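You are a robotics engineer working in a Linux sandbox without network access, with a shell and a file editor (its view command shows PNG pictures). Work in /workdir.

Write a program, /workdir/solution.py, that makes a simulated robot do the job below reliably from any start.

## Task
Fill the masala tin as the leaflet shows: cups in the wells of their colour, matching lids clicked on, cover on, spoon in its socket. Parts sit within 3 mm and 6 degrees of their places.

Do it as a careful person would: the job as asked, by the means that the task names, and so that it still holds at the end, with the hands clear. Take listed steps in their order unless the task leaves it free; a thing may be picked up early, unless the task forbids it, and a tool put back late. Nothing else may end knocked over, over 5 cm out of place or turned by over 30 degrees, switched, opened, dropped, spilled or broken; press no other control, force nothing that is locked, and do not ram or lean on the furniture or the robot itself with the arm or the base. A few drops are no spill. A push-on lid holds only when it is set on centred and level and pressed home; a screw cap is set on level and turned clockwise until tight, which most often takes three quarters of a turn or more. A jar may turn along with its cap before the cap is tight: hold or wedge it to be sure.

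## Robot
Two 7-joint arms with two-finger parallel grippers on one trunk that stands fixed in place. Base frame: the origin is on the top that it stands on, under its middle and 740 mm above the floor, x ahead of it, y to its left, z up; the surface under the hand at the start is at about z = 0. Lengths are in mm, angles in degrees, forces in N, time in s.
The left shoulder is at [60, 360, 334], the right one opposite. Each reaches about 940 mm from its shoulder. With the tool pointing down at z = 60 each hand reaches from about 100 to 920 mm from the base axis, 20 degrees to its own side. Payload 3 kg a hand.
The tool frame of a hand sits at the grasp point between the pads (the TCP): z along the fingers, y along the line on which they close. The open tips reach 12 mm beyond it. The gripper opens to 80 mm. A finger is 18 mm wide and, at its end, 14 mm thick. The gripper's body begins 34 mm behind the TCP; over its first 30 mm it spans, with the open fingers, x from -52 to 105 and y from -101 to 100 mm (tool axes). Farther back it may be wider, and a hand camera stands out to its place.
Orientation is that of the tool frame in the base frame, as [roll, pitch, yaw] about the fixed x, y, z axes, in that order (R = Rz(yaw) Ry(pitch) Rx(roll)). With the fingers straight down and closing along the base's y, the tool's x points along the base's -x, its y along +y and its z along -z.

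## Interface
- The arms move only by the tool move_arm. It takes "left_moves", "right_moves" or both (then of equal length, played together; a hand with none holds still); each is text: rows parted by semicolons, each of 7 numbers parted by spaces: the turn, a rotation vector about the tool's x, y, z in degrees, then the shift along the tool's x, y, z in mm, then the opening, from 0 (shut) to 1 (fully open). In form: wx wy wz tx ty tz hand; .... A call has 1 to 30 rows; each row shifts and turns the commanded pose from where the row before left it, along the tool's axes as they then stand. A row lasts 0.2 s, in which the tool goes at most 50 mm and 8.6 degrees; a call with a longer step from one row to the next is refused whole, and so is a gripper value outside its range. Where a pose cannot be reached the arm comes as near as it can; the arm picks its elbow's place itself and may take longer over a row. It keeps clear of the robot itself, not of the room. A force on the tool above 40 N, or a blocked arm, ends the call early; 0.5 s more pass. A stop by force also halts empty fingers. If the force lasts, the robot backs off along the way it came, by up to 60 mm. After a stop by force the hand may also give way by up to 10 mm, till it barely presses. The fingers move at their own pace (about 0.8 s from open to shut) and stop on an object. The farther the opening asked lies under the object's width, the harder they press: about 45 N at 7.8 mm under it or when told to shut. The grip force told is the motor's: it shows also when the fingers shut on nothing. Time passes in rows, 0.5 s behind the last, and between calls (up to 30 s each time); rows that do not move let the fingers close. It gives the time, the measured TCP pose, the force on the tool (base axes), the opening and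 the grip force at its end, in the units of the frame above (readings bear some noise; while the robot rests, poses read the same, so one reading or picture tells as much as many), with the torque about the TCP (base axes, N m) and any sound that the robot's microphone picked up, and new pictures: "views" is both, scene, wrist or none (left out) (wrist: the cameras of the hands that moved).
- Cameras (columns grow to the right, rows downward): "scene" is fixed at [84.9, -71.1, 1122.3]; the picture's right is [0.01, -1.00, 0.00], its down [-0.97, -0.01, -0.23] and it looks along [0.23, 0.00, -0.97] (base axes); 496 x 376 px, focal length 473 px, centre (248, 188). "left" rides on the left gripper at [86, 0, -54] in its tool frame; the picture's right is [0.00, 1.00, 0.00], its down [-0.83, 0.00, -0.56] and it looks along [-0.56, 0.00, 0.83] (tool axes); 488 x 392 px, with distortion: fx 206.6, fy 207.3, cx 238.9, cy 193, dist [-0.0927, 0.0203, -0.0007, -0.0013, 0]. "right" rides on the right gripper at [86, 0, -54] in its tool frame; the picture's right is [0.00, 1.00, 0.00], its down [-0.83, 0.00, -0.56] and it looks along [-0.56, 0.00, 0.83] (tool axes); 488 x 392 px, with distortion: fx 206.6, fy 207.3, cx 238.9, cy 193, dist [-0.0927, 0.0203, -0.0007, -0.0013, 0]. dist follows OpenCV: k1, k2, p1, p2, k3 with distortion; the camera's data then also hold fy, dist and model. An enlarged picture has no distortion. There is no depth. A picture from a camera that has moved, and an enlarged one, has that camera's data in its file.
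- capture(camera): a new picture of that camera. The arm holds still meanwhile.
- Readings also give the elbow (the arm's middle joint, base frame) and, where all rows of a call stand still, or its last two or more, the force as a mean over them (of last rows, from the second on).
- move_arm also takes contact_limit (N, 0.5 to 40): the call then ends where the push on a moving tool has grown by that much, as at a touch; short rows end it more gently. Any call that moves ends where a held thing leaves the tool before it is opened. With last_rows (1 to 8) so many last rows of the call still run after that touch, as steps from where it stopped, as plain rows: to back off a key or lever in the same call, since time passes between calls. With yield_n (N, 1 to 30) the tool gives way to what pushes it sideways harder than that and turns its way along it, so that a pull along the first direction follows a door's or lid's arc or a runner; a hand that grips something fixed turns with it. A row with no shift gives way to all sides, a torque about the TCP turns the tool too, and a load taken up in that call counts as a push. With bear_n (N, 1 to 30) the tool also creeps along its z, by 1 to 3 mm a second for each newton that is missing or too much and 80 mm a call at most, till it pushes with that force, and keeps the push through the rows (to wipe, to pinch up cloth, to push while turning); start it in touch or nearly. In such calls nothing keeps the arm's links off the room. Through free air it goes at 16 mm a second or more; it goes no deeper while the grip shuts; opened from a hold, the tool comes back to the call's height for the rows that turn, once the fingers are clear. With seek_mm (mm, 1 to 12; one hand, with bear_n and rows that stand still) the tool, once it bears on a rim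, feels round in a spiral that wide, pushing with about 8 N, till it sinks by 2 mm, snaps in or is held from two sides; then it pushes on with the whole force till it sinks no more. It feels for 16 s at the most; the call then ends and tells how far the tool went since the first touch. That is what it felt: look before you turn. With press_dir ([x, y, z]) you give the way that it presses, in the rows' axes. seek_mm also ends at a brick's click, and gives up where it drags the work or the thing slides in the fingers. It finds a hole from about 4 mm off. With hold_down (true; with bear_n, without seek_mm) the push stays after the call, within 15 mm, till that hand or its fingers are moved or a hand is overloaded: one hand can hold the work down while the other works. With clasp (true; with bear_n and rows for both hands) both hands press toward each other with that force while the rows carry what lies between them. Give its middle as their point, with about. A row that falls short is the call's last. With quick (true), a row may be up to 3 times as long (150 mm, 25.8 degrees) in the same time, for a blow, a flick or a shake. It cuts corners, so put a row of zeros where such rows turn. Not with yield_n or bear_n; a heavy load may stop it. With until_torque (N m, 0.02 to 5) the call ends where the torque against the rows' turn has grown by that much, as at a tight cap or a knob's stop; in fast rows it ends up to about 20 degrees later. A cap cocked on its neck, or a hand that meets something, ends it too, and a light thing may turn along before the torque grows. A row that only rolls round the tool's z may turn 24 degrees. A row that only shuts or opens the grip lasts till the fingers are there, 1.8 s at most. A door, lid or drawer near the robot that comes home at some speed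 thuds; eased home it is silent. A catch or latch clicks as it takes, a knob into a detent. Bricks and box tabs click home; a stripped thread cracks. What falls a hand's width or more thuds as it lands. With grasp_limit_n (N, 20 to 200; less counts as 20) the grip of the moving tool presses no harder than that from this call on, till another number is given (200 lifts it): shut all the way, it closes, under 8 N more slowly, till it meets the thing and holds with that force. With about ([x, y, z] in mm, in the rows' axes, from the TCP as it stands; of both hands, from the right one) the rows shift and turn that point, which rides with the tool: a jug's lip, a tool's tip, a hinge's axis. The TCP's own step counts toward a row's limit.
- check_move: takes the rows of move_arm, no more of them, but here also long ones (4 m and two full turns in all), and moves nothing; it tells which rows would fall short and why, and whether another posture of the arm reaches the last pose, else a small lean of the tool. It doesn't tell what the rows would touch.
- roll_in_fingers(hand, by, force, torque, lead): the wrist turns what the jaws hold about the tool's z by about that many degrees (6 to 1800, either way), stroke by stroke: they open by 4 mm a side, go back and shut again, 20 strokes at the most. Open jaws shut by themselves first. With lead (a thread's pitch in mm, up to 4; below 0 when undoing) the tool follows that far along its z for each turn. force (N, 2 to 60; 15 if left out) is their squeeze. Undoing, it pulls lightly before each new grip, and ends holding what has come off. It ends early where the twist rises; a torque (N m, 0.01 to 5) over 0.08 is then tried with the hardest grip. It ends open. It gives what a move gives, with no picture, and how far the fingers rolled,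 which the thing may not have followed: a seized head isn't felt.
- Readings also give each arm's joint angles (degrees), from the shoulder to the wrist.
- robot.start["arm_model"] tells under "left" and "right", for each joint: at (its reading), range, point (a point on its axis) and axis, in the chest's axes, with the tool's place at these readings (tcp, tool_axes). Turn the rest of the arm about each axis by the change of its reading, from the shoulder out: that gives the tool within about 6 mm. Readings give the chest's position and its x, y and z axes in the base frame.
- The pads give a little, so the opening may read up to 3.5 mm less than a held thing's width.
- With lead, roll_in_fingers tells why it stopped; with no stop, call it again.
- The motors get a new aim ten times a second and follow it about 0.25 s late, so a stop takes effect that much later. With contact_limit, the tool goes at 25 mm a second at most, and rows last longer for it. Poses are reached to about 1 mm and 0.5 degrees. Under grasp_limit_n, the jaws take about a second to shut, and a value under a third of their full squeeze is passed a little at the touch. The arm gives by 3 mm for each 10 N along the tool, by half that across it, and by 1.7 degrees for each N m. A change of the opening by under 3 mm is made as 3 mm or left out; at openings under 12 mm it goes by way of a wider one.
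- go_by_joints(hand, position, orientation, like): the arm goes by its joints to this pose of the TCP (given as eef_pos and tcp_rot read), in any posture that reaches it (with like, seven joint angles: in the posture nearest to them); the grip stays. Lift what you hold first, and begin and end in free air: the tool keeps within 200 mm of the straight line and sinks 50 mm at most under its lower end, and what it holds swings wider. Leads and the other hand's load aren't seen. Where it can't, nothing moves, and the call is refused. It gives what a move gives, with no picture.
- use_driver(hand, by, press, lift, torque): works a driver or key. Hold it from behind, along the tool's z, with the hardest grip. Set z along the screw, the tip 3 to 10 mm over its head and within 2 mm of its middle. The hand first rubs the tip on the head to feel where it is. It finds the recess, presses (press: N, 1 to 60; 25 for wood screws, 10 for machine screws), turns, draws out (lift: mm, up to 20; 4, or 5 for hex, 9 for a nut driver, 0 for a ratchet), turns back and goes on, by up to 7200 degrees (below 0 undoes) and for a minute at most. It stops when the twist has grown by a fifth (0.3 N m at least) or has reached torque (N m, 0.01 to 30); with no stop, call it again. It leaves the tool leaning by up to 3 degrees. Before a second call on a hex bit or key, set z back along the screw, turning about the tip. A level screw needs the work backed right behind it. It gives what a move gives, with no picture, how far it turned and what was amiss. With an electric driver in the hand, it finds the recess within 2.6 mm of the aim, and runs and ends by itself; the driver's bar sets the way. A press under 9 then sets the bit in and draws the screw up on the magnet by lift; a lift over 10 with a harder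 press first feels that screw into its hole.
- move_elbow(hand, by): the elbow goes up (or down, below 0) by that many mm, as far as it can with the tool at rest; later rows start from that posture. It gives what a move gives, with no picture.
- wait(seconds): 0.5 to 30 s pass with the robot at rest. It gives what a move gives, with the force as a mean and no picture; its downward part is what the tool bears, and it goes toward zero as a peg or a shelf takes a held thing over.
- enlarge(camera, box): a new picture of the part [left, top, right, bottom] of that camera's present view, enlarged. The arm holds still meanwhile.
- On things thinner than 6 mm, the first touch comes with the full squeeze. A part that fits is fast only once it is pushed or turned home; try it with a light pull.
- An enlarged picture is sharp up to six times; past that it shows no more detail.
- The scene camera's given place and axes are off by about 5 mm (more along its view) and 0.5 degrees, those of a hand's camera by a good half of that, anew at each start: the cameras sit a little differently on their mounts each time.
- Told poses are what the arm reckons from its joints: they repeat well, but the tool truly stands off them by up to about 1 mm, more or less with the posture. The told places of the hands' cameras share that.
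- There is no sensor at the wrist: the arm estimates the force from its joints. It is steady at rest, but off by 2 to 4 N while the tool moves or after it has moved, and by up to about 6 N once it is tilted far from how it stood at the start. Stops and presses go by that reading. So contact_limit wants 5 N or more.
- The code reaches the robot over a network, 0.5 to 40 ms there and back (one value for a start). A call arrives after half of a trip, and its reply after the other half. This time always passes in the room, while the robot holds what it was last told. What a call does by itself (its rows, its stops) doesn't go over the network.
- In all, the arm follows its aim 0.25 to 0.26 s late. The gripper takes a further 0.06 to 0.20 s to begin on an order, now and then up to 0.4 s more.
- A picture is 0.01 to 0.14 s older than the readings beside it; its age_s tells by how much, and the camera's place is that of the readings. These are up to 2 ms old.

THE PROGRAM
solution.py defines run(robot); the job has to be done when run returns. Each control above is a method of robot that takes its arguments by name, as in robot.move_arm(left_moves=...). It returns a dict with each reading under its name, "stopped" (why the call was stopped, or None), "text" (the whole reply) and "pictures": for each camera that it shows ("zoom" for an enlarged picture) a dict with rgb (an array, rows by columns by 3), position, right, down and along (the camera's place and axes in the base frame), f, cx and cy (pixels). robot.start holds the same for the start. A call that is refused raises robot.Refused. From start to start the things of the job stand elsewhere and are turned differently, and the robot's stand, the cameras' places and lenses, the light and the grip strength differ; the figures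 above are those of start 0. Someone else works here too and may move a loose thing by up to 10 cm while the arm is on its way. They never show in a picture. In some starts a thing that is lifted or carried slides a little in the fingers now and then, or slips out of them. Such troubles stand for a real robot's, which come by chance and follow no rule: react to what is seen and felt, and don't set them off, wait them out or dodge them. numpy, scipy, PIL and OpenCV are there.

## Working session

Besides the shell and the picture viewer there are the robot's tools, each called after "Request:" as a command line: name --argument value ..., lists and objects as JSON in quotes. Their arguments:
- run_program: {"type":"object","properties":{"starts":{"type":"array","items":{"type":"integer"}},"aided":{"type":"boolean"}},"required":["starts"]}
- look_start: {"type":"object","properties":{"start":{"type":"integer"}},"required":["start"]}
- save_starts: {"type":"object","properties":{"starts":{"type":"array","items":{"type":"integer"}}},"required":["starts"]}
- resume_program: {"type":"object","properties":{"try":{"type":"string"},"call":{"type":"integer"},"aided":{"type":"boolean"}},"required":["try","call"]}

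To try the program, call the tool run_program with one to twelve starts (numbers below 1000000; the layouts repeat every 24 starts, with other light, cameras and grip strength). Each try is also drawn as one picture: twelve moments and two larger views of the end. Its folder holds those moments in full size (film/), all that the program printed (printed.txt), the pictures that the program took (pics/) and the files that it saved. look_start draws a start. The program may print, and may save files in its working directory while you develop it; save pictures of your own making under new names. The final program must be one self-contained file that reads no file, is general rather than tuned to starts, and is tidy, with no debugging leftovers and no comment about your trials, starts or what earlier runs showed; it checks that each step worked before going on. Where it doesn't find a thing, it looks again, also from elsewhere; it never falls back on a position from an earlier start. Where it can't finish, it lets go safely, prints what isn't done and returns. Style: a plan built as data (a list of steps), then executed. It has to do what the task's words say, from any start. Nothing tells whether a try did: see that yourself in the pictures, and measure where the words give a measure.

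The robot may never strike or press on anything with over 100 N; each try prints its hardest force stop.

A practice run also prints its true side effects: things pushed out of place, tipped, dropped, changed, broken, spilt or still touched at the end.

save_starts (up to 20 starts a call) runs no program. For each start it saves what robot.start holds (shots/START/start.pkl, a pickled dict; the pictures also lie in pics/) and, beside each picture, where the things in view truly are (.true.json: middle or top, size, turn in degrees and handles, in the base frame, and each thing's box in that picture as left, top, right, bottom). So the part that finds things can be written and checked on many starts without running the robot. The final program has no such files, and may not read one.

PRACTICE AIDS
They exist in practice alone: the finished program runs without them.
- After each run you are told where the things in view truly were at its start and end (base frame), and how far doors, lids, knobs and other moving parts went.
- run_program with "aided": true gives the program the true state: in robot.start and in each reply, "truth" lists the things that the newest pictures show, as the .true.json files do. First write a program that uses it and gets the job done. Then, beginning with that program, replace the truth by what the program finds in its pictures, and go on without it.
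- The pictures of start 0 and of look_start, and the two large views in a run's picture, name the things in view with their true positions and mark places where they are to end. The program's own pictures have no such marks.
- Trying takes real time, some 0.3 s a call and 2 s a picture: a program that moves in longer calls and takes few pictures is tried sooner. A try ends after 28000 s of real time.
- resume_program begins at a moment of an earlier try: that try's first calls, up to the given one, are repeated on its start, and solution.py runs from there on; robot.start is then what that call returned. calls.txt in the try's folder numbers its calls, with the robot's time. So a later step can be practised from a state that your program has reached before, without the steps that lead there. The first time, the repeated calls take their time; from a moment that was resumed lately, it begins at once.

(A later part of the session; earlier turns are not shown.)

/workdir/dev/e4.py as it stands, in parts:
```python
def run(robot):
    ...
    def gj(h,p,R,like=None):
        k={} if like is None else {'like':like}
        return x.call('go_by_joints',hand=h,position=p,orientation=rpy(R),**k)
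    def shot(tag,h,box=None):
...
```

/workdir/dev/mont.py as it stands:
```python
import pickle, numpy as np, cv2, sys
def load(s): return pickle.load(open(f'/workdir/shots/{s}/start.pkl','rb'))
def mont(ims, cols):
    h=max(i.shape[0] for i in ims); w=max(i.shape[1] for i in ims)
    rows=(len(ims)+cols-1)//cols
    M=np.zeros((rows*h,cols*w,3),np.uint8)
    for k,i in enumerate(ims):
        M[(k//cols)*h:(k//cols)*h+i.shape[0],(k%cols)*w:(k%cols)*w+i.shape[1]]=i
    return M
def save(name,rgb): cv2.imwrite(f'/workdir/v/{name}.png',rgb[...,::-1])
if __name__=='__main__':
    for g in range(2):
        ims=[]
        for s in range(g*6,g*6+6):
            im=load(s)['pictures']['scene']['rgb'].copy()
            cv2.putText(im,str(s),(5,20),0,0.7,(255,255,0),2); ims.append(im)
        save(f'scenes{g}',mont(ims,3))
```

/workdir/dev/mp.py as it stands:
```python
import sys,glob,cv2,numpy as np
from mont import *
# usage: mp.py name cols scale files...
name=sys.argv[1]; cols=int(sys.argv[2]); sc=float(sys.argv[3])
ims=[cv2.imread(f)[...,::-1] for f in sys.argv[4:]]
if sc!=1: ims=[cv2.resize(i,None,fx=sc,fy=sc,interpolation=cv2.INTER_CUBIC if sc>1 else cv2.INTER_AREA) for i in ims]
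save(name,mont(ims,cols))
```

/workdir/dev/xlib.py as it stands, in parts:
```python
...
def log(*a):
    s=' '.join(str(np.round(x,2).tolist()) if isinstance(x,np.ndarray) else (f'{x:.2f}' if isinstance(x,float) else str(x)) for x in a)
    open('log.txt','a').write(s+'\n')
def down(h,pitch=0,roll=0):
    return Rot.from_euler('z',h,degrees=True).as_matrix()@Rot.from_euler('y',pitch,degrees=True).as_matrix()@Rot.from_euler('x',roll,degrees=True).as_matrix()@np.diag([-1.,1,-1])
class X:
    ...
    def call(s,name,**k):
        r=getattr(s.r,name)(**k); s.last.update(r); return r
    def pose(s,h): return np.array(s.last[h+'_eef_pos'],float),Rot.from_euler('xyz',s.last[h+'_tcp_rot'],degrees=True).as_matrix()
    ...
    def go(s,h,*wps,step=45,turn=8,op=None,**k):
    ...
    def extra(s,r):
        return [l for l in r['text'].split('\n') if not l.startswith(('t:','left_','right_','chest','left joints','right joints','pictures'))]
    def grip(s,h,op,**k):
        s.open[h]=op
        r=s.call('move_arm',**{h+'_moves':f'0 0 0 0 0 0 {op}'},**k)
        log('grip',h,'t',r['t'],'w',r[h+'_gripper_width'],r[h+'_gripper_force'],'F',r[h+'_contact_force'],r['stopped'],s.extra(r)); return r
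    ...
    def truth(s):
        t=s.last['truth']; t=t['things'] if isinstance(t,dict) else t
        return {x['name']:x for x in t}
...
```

View /workdir/v/a.png

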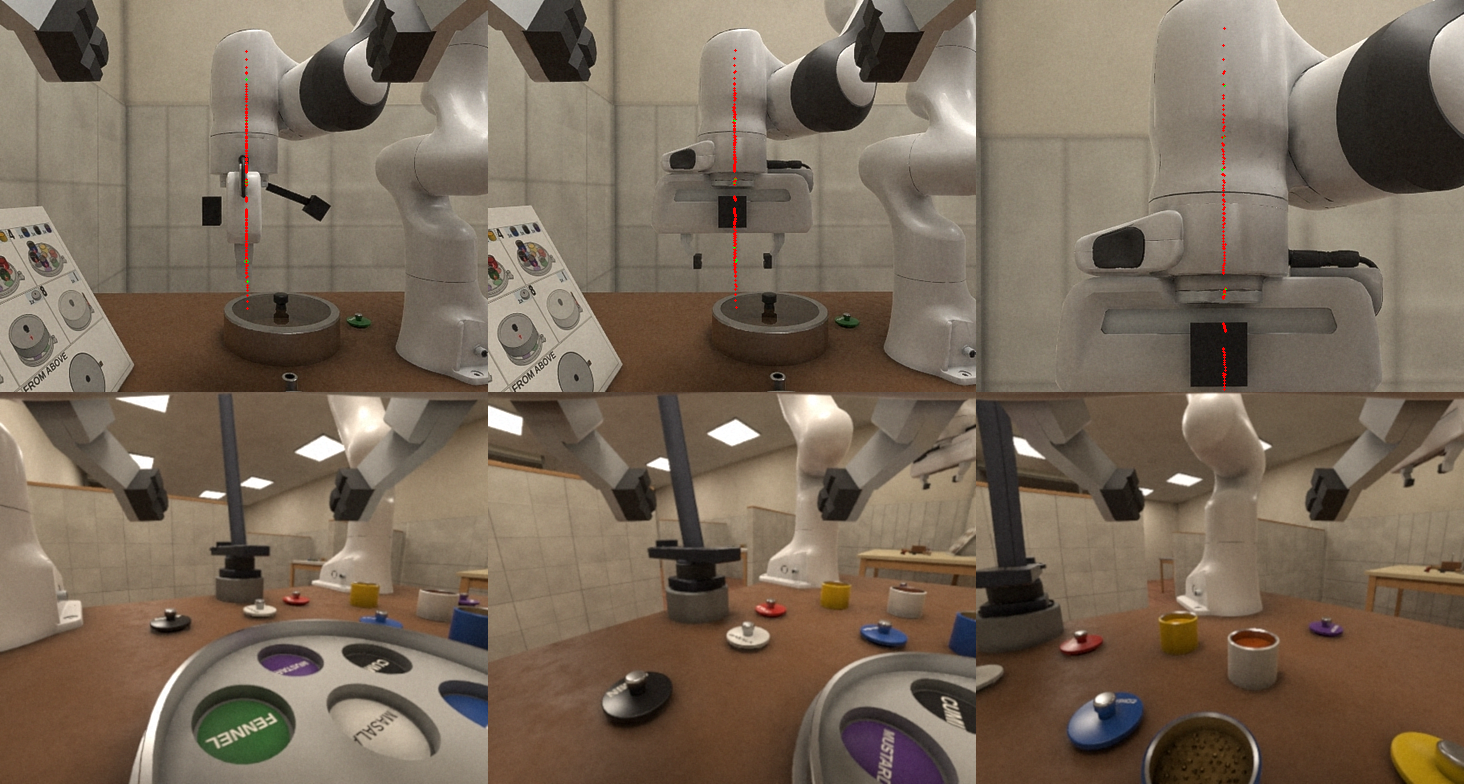

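```bash
cd /workdir/dev; cat > m3.py <<'E'
from mont import *
ims=[]
for s in range(24):
    p=load(s)['pictures']['scene']
    xs=np.arange(1000,-250,-6.); ys=np.arange(1100,-1100,-6.)
    X,Y=np.meshgrid(xs,ys,indexing='ij')
    d=np.stack([X,Y,0*X],-1)-p['position']; z=d@p['along']
    u=p['cx']+p['f']*(d@p['right'])/z; v=p['cy']+p['f']*(d@p['down'])/z
    im=cv2.remap(p['rgb'],u.astype('f4'),v.astype('f4'),cv2.INTER_LINEAR)
    for y in (-800,-600,0,600,800):
        for x in range(-200,1000,100): cv2.circle(im,(int((1100-y)/6),int((1000-x)/6)),1,(0,255,0) if x in (0,800) else (255,255,0),-1)
    cv2.putText(im,str(s),(5,20),0,0.7,(255,255,0),2); ims.append(im)
save('a',mont(ims,4))
E
python3 m3.py
```

```text
(no output)
```

View /workdir/v/a.png

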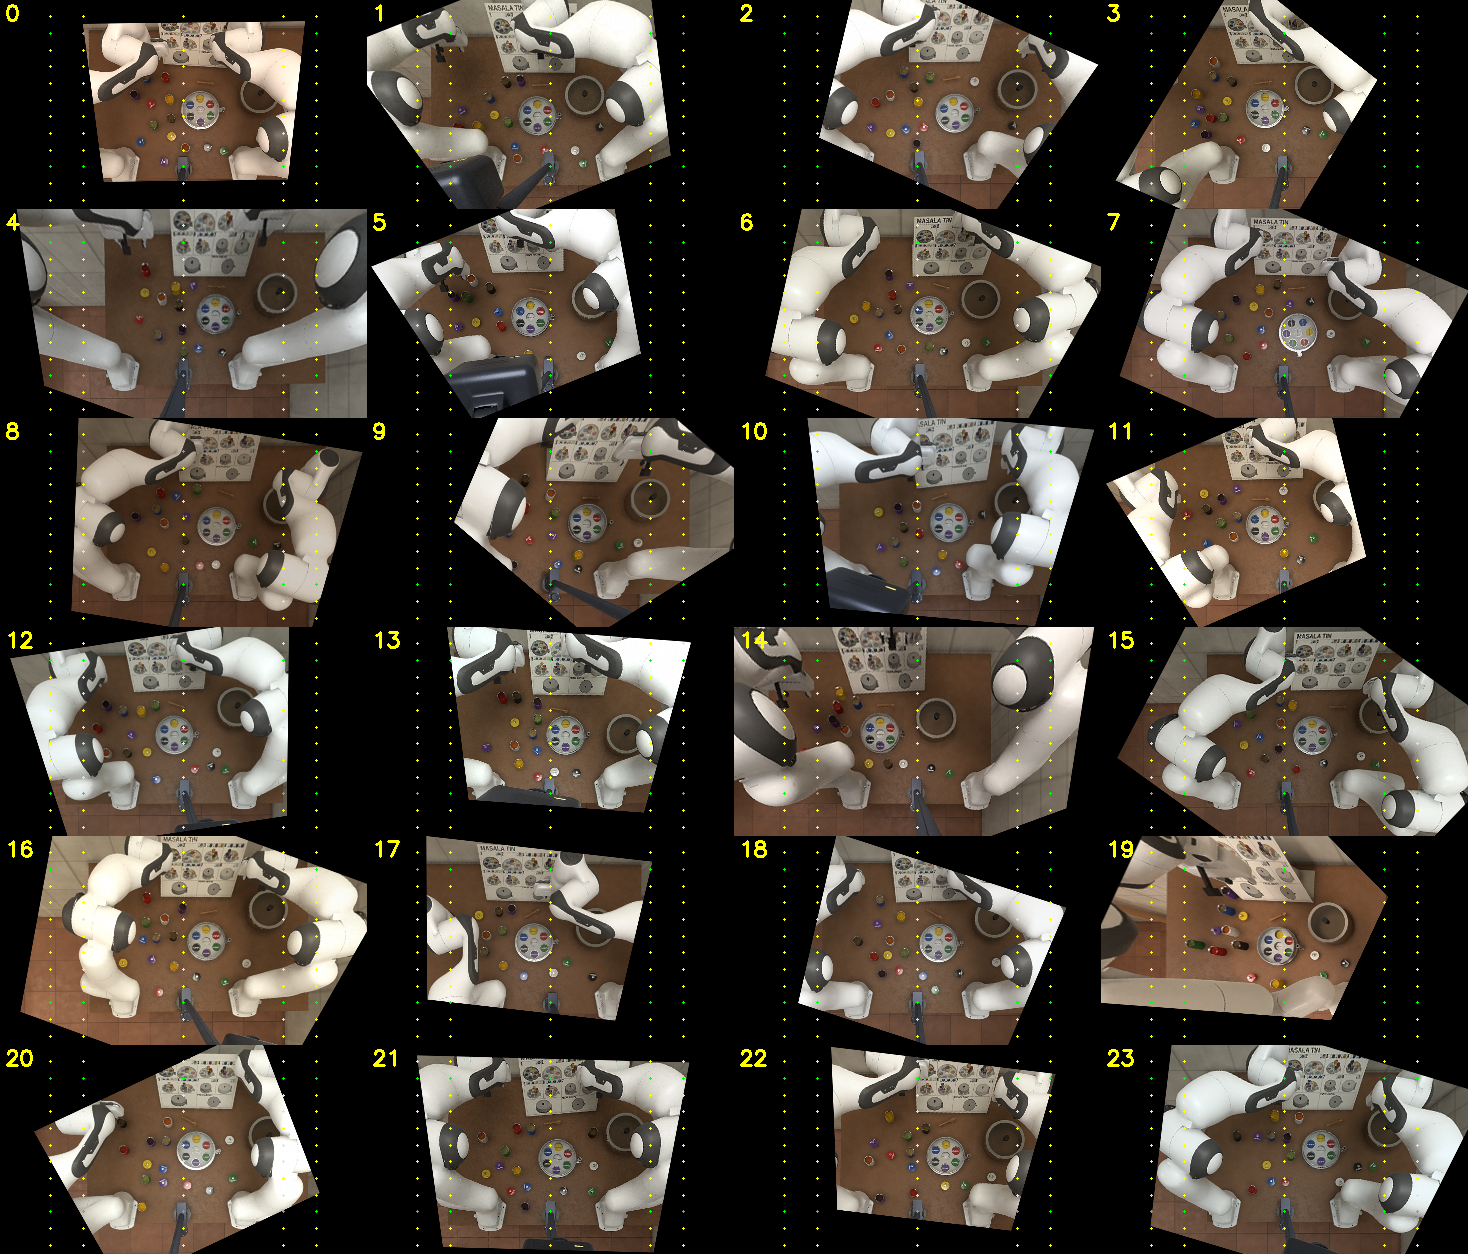

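```bash
cd /workdir/runs/006_start13/pics; ls *.png | tr '\n' ' '; F=($(ls *.png | tail -n +4)); python3 ../../../dev/mp.py a 3 1 ${F[2]} ${F[3]} ${F[4]} ${F[5]} ${F[9]} ${F[17]}
```

```text
000_left.png 000_right.png 000_scene.png 005_right.png 006_zoom.png 008_right.png 009_zoom.png 011_right.png 012_zoom.png 015_right.png 016_zoom.png 018_right.png 019_zoom.png 021_right.png 022_zoom.png 025_right.png 026_zoom.png 028_right.png 029_zoom.png 033_right.png 035_right.png 038_right.png 041_right.png 
```

View /workdir/v/a.png

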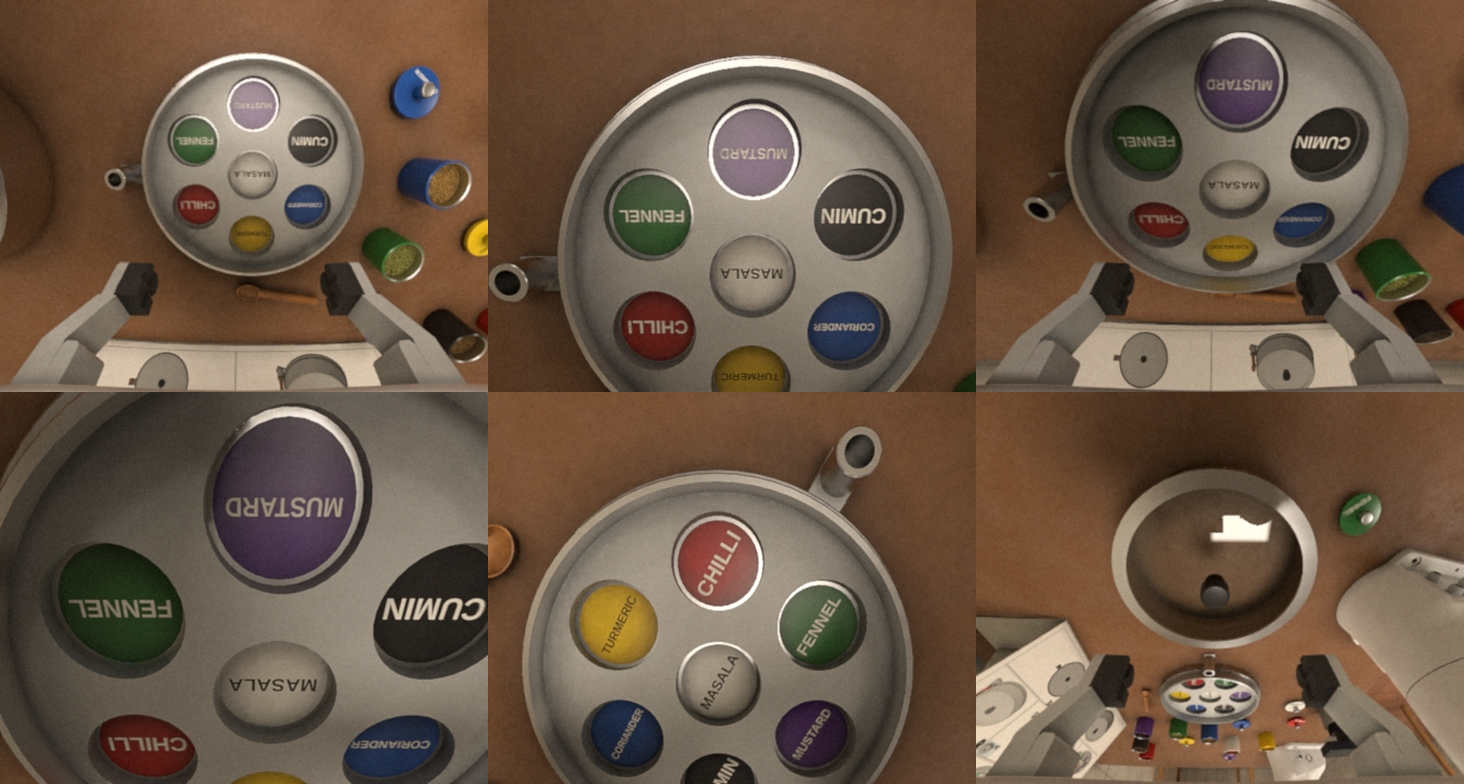

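```bash
cd /workdir/dev; cat > vlib.py <<'E'
import numpy as np, cv2, json, glob
from scipy.spatial.transform import Rotation as Rot
from scipy.optimize import least_squares
from mont import *
def loadpic(f):
    p=json.load(open(f[:-4]+'.json')); p={k:(np.array(v) if isinstance(v,list) else v) for k,v in p.items()}
    p['rgb']=cv2.imread(f)[...,::-1].copy(); return p
class V:
    def __init__(s,p,m=np.zeros(6),off=0.5):
        s.p=p; s.rgb=p['rgb']; s.im=cv2.GaussianBlur(p['rgb'].astype('f4'),(0,0),0.7); s.off=off; s.set(m)
    def set(s,m):
        p=s.p; A=np.array([p['right'],p['down'],p['along']])
        s.o=p['position']+A.T@m[3:]; s.A=Rot.from_rotvec(m[:3],degrees=True).as_matrix().T@A
    def proj(s,P):
        p=s.p; d=(np.asarray(P,float)-s.o)@s.A.T; x,y=d[...,0]/d[...,2],d[...,1]/d[...,2]
        if 'dist' in p:
            k=p['dist']; r2=x*x+y*y; f=1+k[0]*r2+k[1]*r2*r2
            x,y=x*f+2*k[2]*x*y+k[3]*(r2+2*x*x),y*f+k[2]*(r2+2*y*y)+2*k[3]*x*y
        o=s.off if 'dist' in p else 0.5
        return np.stack([p['cx']-o+p['f']*x,p['cy']-o+p.get('fy',p['f'])*y],-1)
    def at(s,uv):
        sh=uv.shape[:-1]; u=uv.reshape(-1,sh[-1],2).astype('f4')
        return cv2.remap(s.im,u[...,0],u[...,1],cv2.INTER_LINEAR,borderValue=(np.nan,)*3).reshape(sh+(3,))
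def circ(c,r,n=72):
    a=np.arange(n)*2*np.pi/n
    return np.asarray(c,float)+r*np.stack([np.cos(a),np.sin(a),0*a],-1)
def edges(v,c,r,reach,n=72,chroma=False):
    uv=v.proj(circ(c,r,n)); t=np.roll(uv,-1,0)-np.roll(uv,1,0); nr=np.stack([t[:,1],-t[:,0]],-1); nr/=np.linalg.norm(nr,axis=1)[:,None]
    d=np.arange(-reach-1,reach+1.01,.25); pr=v.at(uv[:,None]+d[None,:,None]*nr[:,None])
    if chroma: pr=pr-pr.mean(-1,keepdims=True)
    g=np.nan_to_num(np.linalg.norm(pr[:,8:]-pr[:,:-8],axis=-1)); k=g.argmax(1); ok=(k>0)&(k<g.shape[1]-1)&(g.max(1)>8)
    return uv+d[4:-4][k][:,None]*nr,nr,ok
E
cat > g1.py <<'E'
from vlib import *
import pickle
fs=sorted(glob.glob('../runs/006_start13/pics/*.png'))[3:19]
Vs=[V(loadpic(f)) for f in fs]
def wells(x): return [np.array([x[6]+x[9]*np.cos(a),x[7]+x[9]*np.sin(a),x[11]]) for a in np.radians(x[8]+30+60*np.arange(6))]
x=np.array([0,0,0,0,0,0,339,-109+0,-90,67,23,12.,0.5])
for reach in (10,7,4,3,2,2):
    obs=[]
    for v in Vs:
        v.off=x[12]; v.set(x[:6]); sc=1 if 'dist' in v.p else 1.8
        for i,w in enumerate(wells(x)):
            if i==3: continue
            e,n,ok=edges(v,w,x[10],int(reach*sc),chroma=True)
            P=circ(w,x[10]); dv=(v.o-P); out=(P-w)/x[10]
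            ok&=((dv*out).sum(1)/dv[:,2]<0.2)
            obs.append((v,i,e,n,ok,sc))
    def res(x):
        W=wells(x)
        for v in Vs: v.off=x[12]; v.set(x[:6])
        return np.concatenate([(((v.proj(circ(W[i],x[10]))-e)*n).sum(1)/sc)[ok] for v,i,e,n,ok,sc in obs])
    r=least_squares(res,x,loss='cauchy',f_scale=max(.3,reach/6)); x=r.x
    print(np.round(x,2),np.median(abs(r.fun)),len(r.fun))
pickle.dump(x,open('g1.pkl','wb'))
# (r,z) maps
def rz(cs,rs,zs):
    M=np.zeros((len(zs),len(rs)))
    for v in Vs:
        v.set(x[:6]); g=np.sqrt((cv2.Sobel(v.im,5,1,0)**2+cv2.Sobel(v.im,5,0,1)**2).sum(-1)); g=np.minimum(g,120); im=v.im; v.im=np.dstack([g,g,g])
        for c in cs:
          for j,z in enumerate(zs):
            P=np.array([circ([c[0],c[1],z],r,90) for r in rs]); M[j]+=np.nan_to_num(v.at(v.proj(P))[...,0]).mean(1)
        v.im=im
    return M
import matplotlib; matplotlib.use('Agg'); import matplotlib.pyplot as plt
f,ax=plt.subplots(1,3,figsize=(15,7))
c=x[6:8]; a=np.radians(x[8])
for A,cs,rs,zs in ((ax[0],wells(x),np.arange(18,32,.25),np.arange(0,30,.25)),(ax[1],[c],np.arange(98,120,.25),np.arange(-2,42,.25))):
    A.imshow(rz(cs,rs,zs),extent=[rs[0],rs[-1],zs[0],zs[-1]],origin='lower'); A.minorticks_on()
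plt.tight_layout(); plt.savefig('../v/a.png',dpi=70)
E
python3 g1.py
```

```text
[ -0.48  -0.42   1.55   0.8   -5.67   8.51 338.94 -95.47 -91.35  69.35
  19.95   2.51   0.6 ] 1.0811519071140525 1804
[-3.1000e-01  1.0000e-02  1.0000e-02 -3.1000e-01 -4.4900e+00  8.5600e+00
  3.3887e+02 -9.5580e+01 -9.0060e+01  6.8780e+01  2.2910e+01  3.6700e+00
  5.9000e-01] 0.22085854889955747 3302
[-3.0000e-01  2.0000e-02  2.0000e-02 -3.4000e-01 -4.5300e+00  9.2700e+00
  3.3888e+02 -9.5610e+01 -9.0070e+01  6.8600e+01  2.2890e+01  3.4500e+00
  5.7000e-01] 0.24064562030569278 3423
[-3.2000e-01  3.0000e-02  1.0000e-02 -3.5000e-01 -4.6200e+00  9.2700e+00
  3.3887e+02 -9.5600e+01 -9.0060e+01  6.8640e+01  2.2900e+01  3.3800e+00
  5.8000e-01] 0.24841530166572526 3412
[-2.9000e-01  3.0000e-02  3.0000e-02 -3.7000e-01 -4.4700e+00  9.0500e+00
  3.3887e+02 -9.5590e+01 -9.0070e+01  6.8670e+01  2.2920e+01  3.5000e+00
  5.8000e-01] 0.24641439483879196 3392
[-3.3000e-01  4.0000e-02  1.0000e-02 -3.9000e-01 -4.6400e+00  9.2800e+00
  3.3887e+02 -9.5600e+01 -9.0050e+01  6.8630e+01  2.2900e+01  3.3800e+00
  5.8000e-01] 0.24518792004713644 3388Traceback (most recent call last):
  File "/workdir/dev/g1.py", line 34, in <module>
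    import matplotlib; matplotlib.use('Agg'); import matplotlib.pyplot as plt
    ^^^^^^^^^^^^^^^^^
ModuleNotFoundError: No module named 'matplotlib'
```

```bash
cd /workdir/dev; python3 - <<'E'
s=open('g1.py').read()
s=s[:s.index('import matplotlib')]
s=s.replace("x=np.array([0,0,0,0,0,0,339,-109+0","np.set_printoptions(suppress=True,linewidth=200)\nx=np.array([0,0,0,0,0,0,339,-95")
s=s.replace("for v,i,e,n,ok,sc in obs])","for v,i,e,n,ok,sc in obs]+[np.full(200,(-.56*x[4]+.83*x[5])*.3)])")
s+='''
def plot(M,rs,zs,k):
    im=cv2.applyColorMap(cv2.normalize(M,None,0,255,cv2.NORM_MINMAX).astype('u1')[::-1],cv2.COLORMAP_VIRIDIS)[...,::-1]
    im=cv2.resize(im,None,fx=k,fy=k,interpolation=cv2.INTER_CUBIC).copy(); st=rs[1]-rs[0]
    for r in range(int(rs[0])+1,int(rs[-1])+1,2): cv2.putText(im,str(r),(int((r-rs[0])/st*k)-6,im.shape[0]-3),0,.35,(255,255,255))
    for z in range(int(zs[0])+2,int(zs[-1])+1,2): cv2.putText(im,str(z),(0,int(im.shape[0]-(z-zs[0])/st*k)+3),0,.35,(255,255,255))
    from scipy.ndimage import maximum_filter
    pk=np.argwhere((M==maximum_filter(M,5))&(M>np.percentile(M,70)))
    print([(float(rs[j]),float(zs[i]),int(M[i,j])) for i,j in pk])
    return im
c=x[6:8]; a=np.radians(x[8]); out=[]
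for cs,rs,zs in ((wells(x),np.arange(18,32,.25),np.arange(0,30,.25)),([c],np.arange(98,120,.25),np.arange(-2,42,.25))):
    out.append(plot(rz(cs,rs,zs),rs,zs,4))
best=[]
for d in np.arange(124,136,.5):
  for l in (-1,0,1):
    cs=[c+d*np.array([np.cos(a),np.sin(a)])+l*np.array([-np.sin(a),np.cos(a)])]; rs=np.arange(4,14,.5); zs=np.arange(30,42,1.)
    M=rz(cs,rs,zs); i,j=np.unravel_index(M.argmax(),M.shape); best.append((round(M.max()),d,l,rs[j],zs[i]))
best.sort(); print(np.array(best[-4:])); d=best[-1][1]; l=best[-1][2]
cs=[c+d*np.array([np.cos(a),np.sin(a)])+l*np.array([-np.sin(a),np.cos(a)])]; rs=np.arange(2,16,.25); zs=np.arange(0,44,.25)
out.append(plot(rz(cs,rs,zs),rs,zs,4))
save('a',mont(out,3))
'''
open('g1.py','w').write(s)
E
python3 g1.py
```

```text
[  0.48  -0.15   0.59   0.11  -0.03   2.03 339.05 -95.27 -90.66  70.05  23.34   6.94   0.58] 0.3063853974198377 3712
[  0.48  -0.16   0.63   0.12  -0.01   2.17 339.04 -95.28 -90.7   69.96  23.4    7.06   0.61] 0.32389211771273496 3654
[  0.49  -0.18   0.7    0.17   0.09   1.51 339.03 -95.23 -90.78  70.09  23.42   7.27   0.64] 0.267124651432526 3643
[  0.49  -0.16   0.65   0.12   0.15   1.09 339.01 -95.21 -90.74  70.19  23.44   7.39   0.64] 0.24602593669403877 3621
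[  0.45  -0.16   0.62   0.15   0.03   0.48 338.98 -95.17 -90.71  70.37  23.46   7.43   0.64] 0.22376216118589473 3554
[  0.44  -0.19   0.66   0.22  -0.01   0.41 338.98 -95.17 -90.76  70.38  23.45   7.48   0.65] 0.23613926517391837 3510
[(23.5, 8.0, 8848), (24.0, 13.25, 7825), (24.25, 14.0, 7820), (26.0, 17.75, 9972)]
[(98.0, -2.0, 703), (119.75, -1.0, 659), (119.75, 9.75, 942), (115.0, 10.5, 697), (113.5, 11.5, 694), (117.25, 16.5, 1016), (105.5, 17.5, 771), (111.25, 30.25, 1260), (111.0, 31.0, 1260), (106.5, 32.5, 1147), (110.0, 33.25, 1286)]
[[1326.   135.5    0.     7.    39. ]
 [1347.   134.5    0.     7.    41. ]
 [1352.   135.     0.     7.    40. ]
 [1364.   134.     0.     6.5   41. ]]
[(12.75, 0.0, 829), (11.5, 4.75, 857), (10.25, 7.75, 874), (10.5, 8.75, 873), (11.75, 11.25, 899), (2.0, 22.75, 948), (3.75, 25.0, 969), (2.0, 28.0, 965), (6.0, 30.25, 983), (2.0, 31.0, 1000), (4.25, 34.75, 1049), (9.0, 37.0, 1121), (10.5, 40.25, 1339), (6.75, 41.25, 1375), (8.5, 43.75, 1124)]
```

View /workdir/v/a.png

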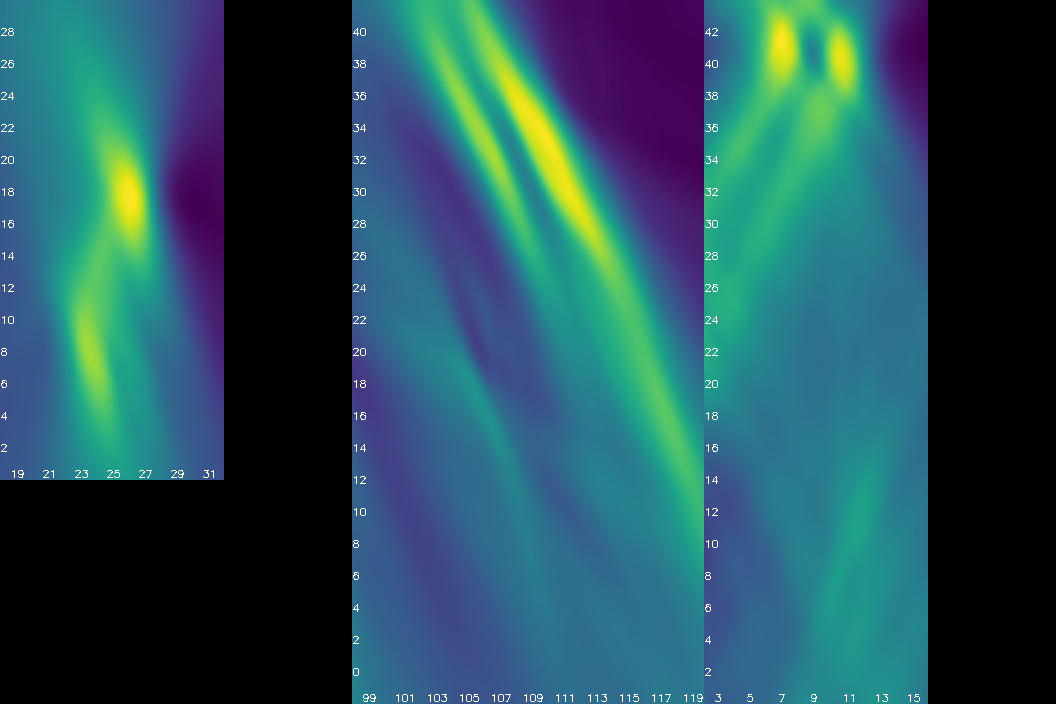

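```bash
cd /workdir/dev; cat > g2.py <<'E'
from vlib import *
np.set_printoptions(suppress=True,linewidth=200)
f19=sorted(glob.glob('../runs/004_start19/pics/*zoom.png'))[9]; f21=sorted(glob.glob('../runs/004_start21/pics/*zoom.png'))[9]
fs=sorted(glob.glob('../runs/006_start13/pics/*.png'))[3:19]
names=['pitch','rd','zd','rh','zh','rro','rri','zr','zl','ds','rso','rsi']
g=np.array([68.6,23,3.5,25.5,13,108.5,105.5,28,12,131,10.5,6.7])
def circles(t,g):
    G=dict(zip(names,g)); out=[]
    for i,a in enumerate(list(np.radians(t[2]+30+60*np.arange(6)))+[None]):
        c=t[:2]+(0 if a is None else G['pitch']*np.array([np.cos(a),np.sin(a)]))
        if i not in (3,6): out.append(('d',[*c,G['zd']],G['rd']))
        out.append(('h',[*c,G['zh']],G['rh']))
    out+= [('r',[*t[:2],G['zr']],G['rro']),('r',[*t[:2],G['zr']],G['rri']),('l',[*t[:2],G['zl']],114)]
    c=t[:2]+G['ds']*np.array([np.cos(np.radians(t[2])),np.sin(np.radians(t[2]))])
    return out+[('s',[*c,36],G['rso']),('s',[*c,36],G['rsi'])]
groups=[([V(loadpic(f19))],[341,32,-92],np.zeros(6)),([V(loadpic(f21))],[338,-40,-95],np.zeros(6)),([V(loadpic(f)) for f in fs],[338.9,-95.6,-90],np.array([-.3,0,0,-.35,-4.5,9]))]
# coarse shift for the scene views
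for vs,t,m in groups[:2]:
    v=vs[0]; gr=np.sqrt((cv2.Sobel(v.im,5,1,0)**2+cv2.Sobel(v.im,5,0,1)**2).sum(-1)); im=v.im; v.im=np.dstack([gr]*3); best=[]
    for dx in range(-30,31,1):
        for dy in range(-30,31,1):
            P=np.array([circ(c,r,24) for k,c,r in circles(np.array(t,float)+[dx,dy,0],g) if k in 'dh']); best.append((np.nansum(v.at(v.proj(P))),dx,dy))
    v.im=im; b=max(best); t[0]+=b[1]; t[1]+=b[2]; print(b)
x=np.concatenate([g]+[np.r_[t,m] for vs,t,m in groups])
def unpack(x):
    for k,(vs,_,_) in enumerate(groups):
        for v in vs: v.set(x[15+9*k:21+9*k])
    return [circles(x[12+9*k:15+9*k],x[:12]) for k in range(3)]
for reach in (3,3,3,2,2,2,2,1.5,1.5,1.5):
    C=unpack(x); obs=[]
    for k,(vs,_,_) in enumerate(groups):
        for v in vs:
            for i,(kind,c,r) in enumerate(C[k]):
                e,n,ok=edges(v,c,r,reach if 'dist' in v.p else reach*1.3,chroma=kind=='d')
                P=circ(c,r); dv=(v.o-P); sl=(dv*(P-c)/r).sum(1)/dv[:,2]
                if kind=='d': ok&=sl<0.15
                if kind=='h': ok&=sl<-0.05
                if kind=='l': ok&=sl>0.0
                obs.append((k,v,i,e,n,ok,3 if k<2 else 1))
    def res(x):
        C=unpack(x)
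        pri=[np.repeat(x[15+9*k:21+9*k]/[.5,.5,.5,5,5,5]*.3,5) for k in range(2)]
        return np.concatenate([(w*((v.proj(circ(*C[k][i][1:]))-e)*n).sum(1))[ok] for k,v,i,e,n,ok,w in obs]+pri)
    r=least_squares(res,x,loss='soft_l1',f_scale=.4,max_nfev=8); x=r.x
print(dict(zip(names,np.round(x[:12],2).tolist()))); print(np.round(x[12:].reshape(3,9),2),np.median(abs(r.fun)))
C=unpack(x); ims=[]
for k,v in ((0,groups[0][0][0]),(1,groups[1][0][0]),(2,groups[2][0][9]),(2,groups[2][0][4])):
    im=cv2.resize(v.rgb,None,fx=1.5,fy=1.5,interpolation=cv2.INTER_CUBIC)
    for kind,c,r in C[k]:
        for u in (v.proj(circ(c,r,int(r*1.0)+8))+.5)*1.5-.5: cv2.circle(im,(int(round(u[0])),int(round(u[1]))),1,(255,0,255) if kind in 'hl' else (0,255,255),-1)
    ims.append(im)
save('a',mont(ims,2))
E
time python3 g2.py
```

```text
(np.float32(194927.61), -2, -9)
(np.float32(278494.4), -21, 0)
{'pitch': 68.97, 'rd': 23.16, 'zd': 4.51, 'rh': 25.53, 'zh': 14.05, 'rro': 107.45, 'rri': 107.45, 'zr': 29.8, 'zl': 15.77, 'ds': 131.76, 'rso': 10.4, 'rsi': 6.76}
[[341.06  20.27 -92.44  -0.09   0.15  -0.27   0.01  -2.36  -2.29]
 [329.94 -25.2  -93.68   0.55  -0.64  -1.3   -0.19   0.19   0.65]
 [338.83 -95.49 -90.03  -0.05   0.    -0.03  -0.2   -3.12   7.25]] 0.25741603732869023
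real	0m38.521s
user	0m43.486s
sys	0m0.376s
```

View /workdir/v/a.png

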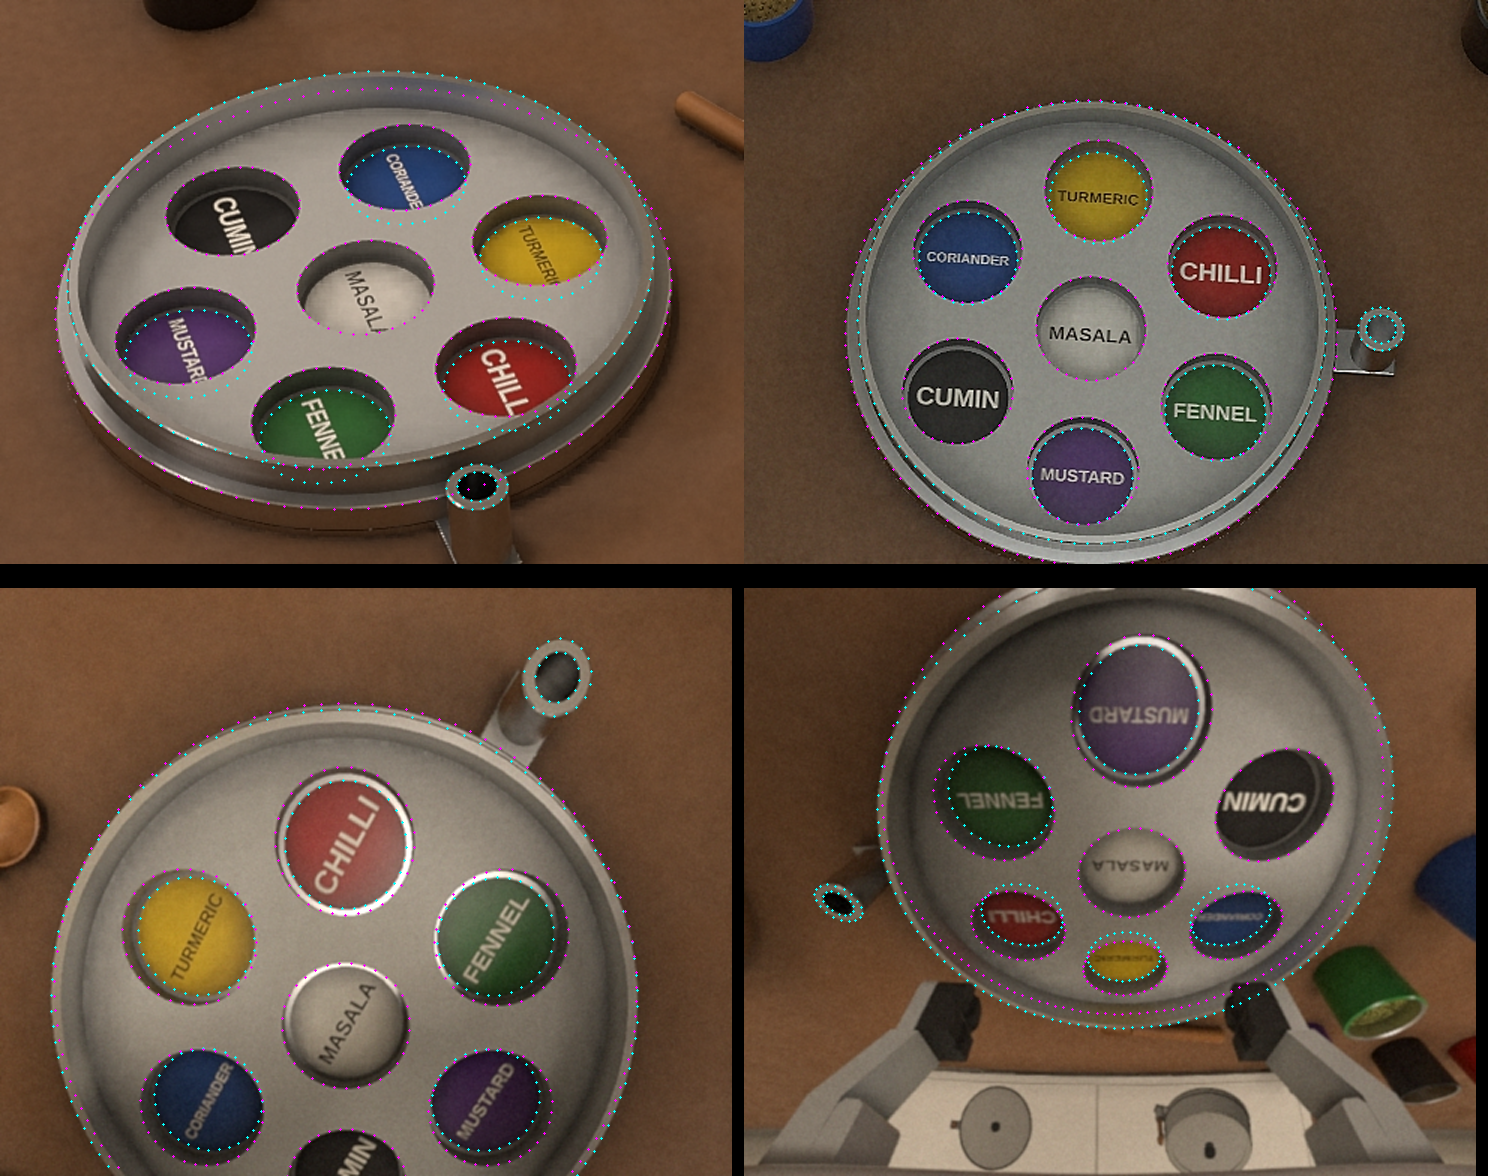

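```bash
cd /workdir; cat >> dev/xlib.py <<'E'
class Y(X):
    """poses as x,y,z,heading,pitch"""
    def __init__(s,robot):
        X.__init__(s,robot); s.hd={'left':0.,'right':0.}; s.D=[]
    def p5(s,h):
        p,R=s.pose(h); hd=np.degrees(np.arctan2(-R[0,1],R[1,1])); hd+=360*round((s.hd[h]-hd)/360)
        return np.r_[p,hd,np.degrees(np.arctan2(R[2,0],-R[2,2]))]
    def to(s,h,*ps,**k):
        a=s.p5(h); w=[]
        for b in ps:
            b=np.array(list(b)+[0]*(5-len(b)),float); n=int(max(1,np.ceil(abs(b-a)[3:].sum()/60)))
            for i in range(1,n+1):
                c=a+(b-a)*i/n; w.append((c[:3],down(c[3],c[4])))
            a=b
        s.hd[h]=a[3]
        return s.go(h,*w,**k)
    def shot(s,tag,h,box=None):
        r=s.r.capture(camera=h) if box is None else s.r.enlarge(camera=h,box=box)
        if 'truth' in r: s.last['truth']=r['truth']
        p=list(r['pictures'].values())[0]; s.D.append((tag,h,s.pose(h),s.last[h+'_gripper_width'],p,r.get('truth')))
        pickle.dump(s.D,open('d.pkl','wb')); return p
    def tell(s,*names):
        T=s.truth(); log('   truth',[(n,T[n]['centre'],T[n]['yaw'],T[n]['tilt'],T[n]['foot_top_z']) for n in names if n in T])
E
cat > dev/e5.py <<'E'
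def run(robot):
    x=Y(robot); T=x.truth(); h='right'
    b=T['masala tin base']; yaw=b['yaw']; u=lambda a:np.array([np.cos(np.radians(a)),np.sin(np.radians(a))])
    C=np.array(b['centre'][:2])-14.5*u(yaw)
    x.to('left',[500,400,300,20],[330,630,300,45])
    x.to(h,[450,-200,200,0])
    for d in ('0 0 0','0 0 0','0.5 0 0','0.5 0 0','0 0.5 0','0 0 0.5','0 0 0'):
        r=x.call('move_arm',right_moves=f'0 0 0 {d} 1'); log(d,r['right_eef_pos'],r['right_tcp_rot'],r['t'])
    # cup
    c=T['mustard cup']['centre']; w=C+69*u(yaw+270)
    x.to(h,[450,0,150,30],[c[0],c[1],100,30]); x.shot('cup above',h)
    x.to(h,[c[0],c[1],32,30],step=25); x.shot('cup at',h)
    x.grip(h,0); x.to(h,[c[0],c[1],110,30],step=25); x.shot('cup held',h); x.tell('mustard cup')
    x.to(h,[*w,110,0],[*w,66,0]); x.shot('cup over',h); x.tell('mustard cup')
    x.to(h,[*w,50,0],step=10)
    x.to(h,[*w,30,0],step=5,contact_limit=8); x.shot('cup in',h); x.tell('mustard cup','masala tin base')
    r=x.call('move_arm',right_moves='0 0 0 0 0 0 0;0 0 0 0 0 0 0',bear_n=12,seek_mm=4); log('seek',r['t'],r['right_eef_pos'],r['right_contact_force'],r['stopped'],x.extra(r))
    x.grip(h,.72); p=x.p5(h); x.to(h,[p[0],p[1],110,0]); x.shot('cup left',h); x.tell('mustard cup','masala tin base')
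    # lid
    c=T['mustard lid']['centre']; w=x.truth()['mustard cup']['centre'][:2]
    x.to(h,[c[0],c[1],110,60],[c[0],c[1],85,60],op=.5); x.shot('lid above',h)
    x.to(h,[c[0],c[1],24,60],step=25); x.shot('lid at',h)
    x.grip(h,0); x.to(h,[c[0],c[1],110,60],step=25); x.shot('lid held',h); x.tell('mustard lid')
    x.to(h,[*w,110,0],[*w,85,0]); x.shot('lid over',h); x.tell('mustard lid')
    x.to(h,[*w,74,0],step=10)
    x.to(h,[*w,55,0],step=5,contact_limit=6); x.shot('lid on',h); x.tell('mustard lid','mustard cup')
    for n in (10,15,20,25,30):
        r=x.call('move_arm',right_moves=';'.join(['0 0 0 0 0 0 0']*5),bear_n=n); log('bear',n,r['t'],r['right_eef_pos'],r['right_contact_force'],r['stopped'],x.extra(r))
    x.shot('lid pressed',h); x.tell('mustard lid','mustard cup')
    x.grip(h,.4); p=x.p5(h); x.to(h,[p[0],p[1],130,0]); x.shot('lid left',h); x.tell('mustard lid','mustard cup')
    # cover
    c=T['masala tin cover']['centre']
    x.to(h,[c[0],c[1],200,0],op=.7); x.shot('cover above',h)
    x.to(h,[c[0],c[1],130,0]); x.shot('cover above',h)
    x.to(h,[c[0],c[1],77,0],step=25); x.shot('cover at',h)
    x.grip(h,0); x.to(h,[c[0],c[1],175,0],step=25); x.shot('cover held',h); x.tell('masala tin cover')
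    x.to(h,[*C,175,0]);  x.shot('cover over',h); x.to(h,[*C,115,0],step=20); x.shot('cover over',h); x.tell('masala tin cover')
    x.to(h,[*C,80,0],step=5,contact_limit=8); x.shot('cover on',h); x.tell('masala tin cover','masala tin base')
    for n in (10,20,30):
        r=x.call('move_arm',right_moves=';'.join(['0 0 0 0 0 0 0']*5),bear_n=n); log('bear',n,r['t'],r['right_eef_pos'],r['right_contact_force'],r['stopped'],x.extra(r))
    x.grip(h,.6); p=x.p5(h); x.to(h,[p[0],p[1],200,0]); x.shot('cover left',h); x.tell('masala tin cover','masala tin base')
    x.to(h,[470,-120,200,0],[560,-120,150,0,-20])
    p=x.shot('leaf',h)
    for P in ([655,-230,45],[650,-60,45],[700,-280,125]):
        a,b=proj(p,P); x.shot('leafz',h,[int(a-55),int(b-44),int(a+55),int(b+44)])
E
cat dev/xlib.py dev/e5.py > solution.py
```

```text
(no output)
```

Request:
run_program --starts '[16]' --aided true

```text
start 16: the program ran to its end; ended at 85 s after 72 calls; force stops 0; side effects: none; picture: runs/009_start16/film.png
truly, at the start (base frame, mm): masala tin base middle [359.0, -147.0, 18.0], turned -90.0 degrees; masala cup middle [487.0, 113.0, 21.0], turned -20.0 degrees; turmeric cup middle [208.0, 60.0, 21.0], turned 151.0 degrees; chilli cup middle [614.0, 217.0, 21.0], turned -72.0 degrees; fennel cup middle [469.0, 225.0, 21.0], turned -171.0 degrees; mustard cup middle [551.0, 9.0, 21.0], turned 88.0 degrees; cumin cup middle [387.0, 64.0, 21.0], turned 152.0 degrees; coriander cup middle [376.0, 164.0, 21.0], turned 82.0 degrees; masala tin cover middle [525.0, -482.0, 43.0], turned 63.0 degrees; spice spoon middle [535.0, -151.0, 6.0], turned -155.0 degrees; masala lid middle [226.0, -374.0, 12.0], turned -92.0 degrees; turmeric lid middle [234.0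, 364.0, 12.0], turned -81.0 degrees; chilli lid middle [59.0, 151.0, 12.0], turned -30.0 degrees; fennel lid middle [118.0, -244.0, 12.0], turned -68.0 degrees; mustard lid middle [254.0, 191.0, 12.0], turned 22.0 degrees; cumin lid middle [149.0, -74.0, 12.0], turned 179.0 degrees
truly, at the end (base frame, mm): masala tin base middle [359.0, -147.0, 18.0], turned -90.0 degrees; masala cup middle [487.0, 113.0, 21.0], turned -20.0 degrees; turmeric cup middle [208.0, 60.0, 21.0], turned 151.0 degrees; chilli cup middle [614.0, 217.0, 21.0], turned -72.0 degrees; fennel cup middle [469.0, 225.0, 21.0], turned -171.0 degrees; mustard cup middle [291.0, -132.0, 25.0], turned 60.0 degrees; cumin cup middle [387.0, 64.0, 21.0], turned 152.0 degrees; coriander cup middle [376.0, 164.0, 21.0], turned 82.0 degrees; masala tin cover middle [360.0, -132.0, 59.0], turned 63.0 degrees; spice spoon middle [535.0, -151.0, 6.0], turned -155.0 degrees; masala lid middle [226.0, -374.0, 12.0], turned -92.0 degrees; turmeric lid middle [234.0, 364.0, 12.0], turned -81.0 degrees; chilli lid middle [59.0, 151.0, 12.0], turned -30.0 degrees; fennel lid middle [118.0, -244.0, 12.0], turned -68.0 degrees; mustard lid middle [291.0, -132.0, 52.0], turned -38.0 degrees; cumin lid middle [149.0, -74.0, 12.0], turned 179.0 degrees
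```

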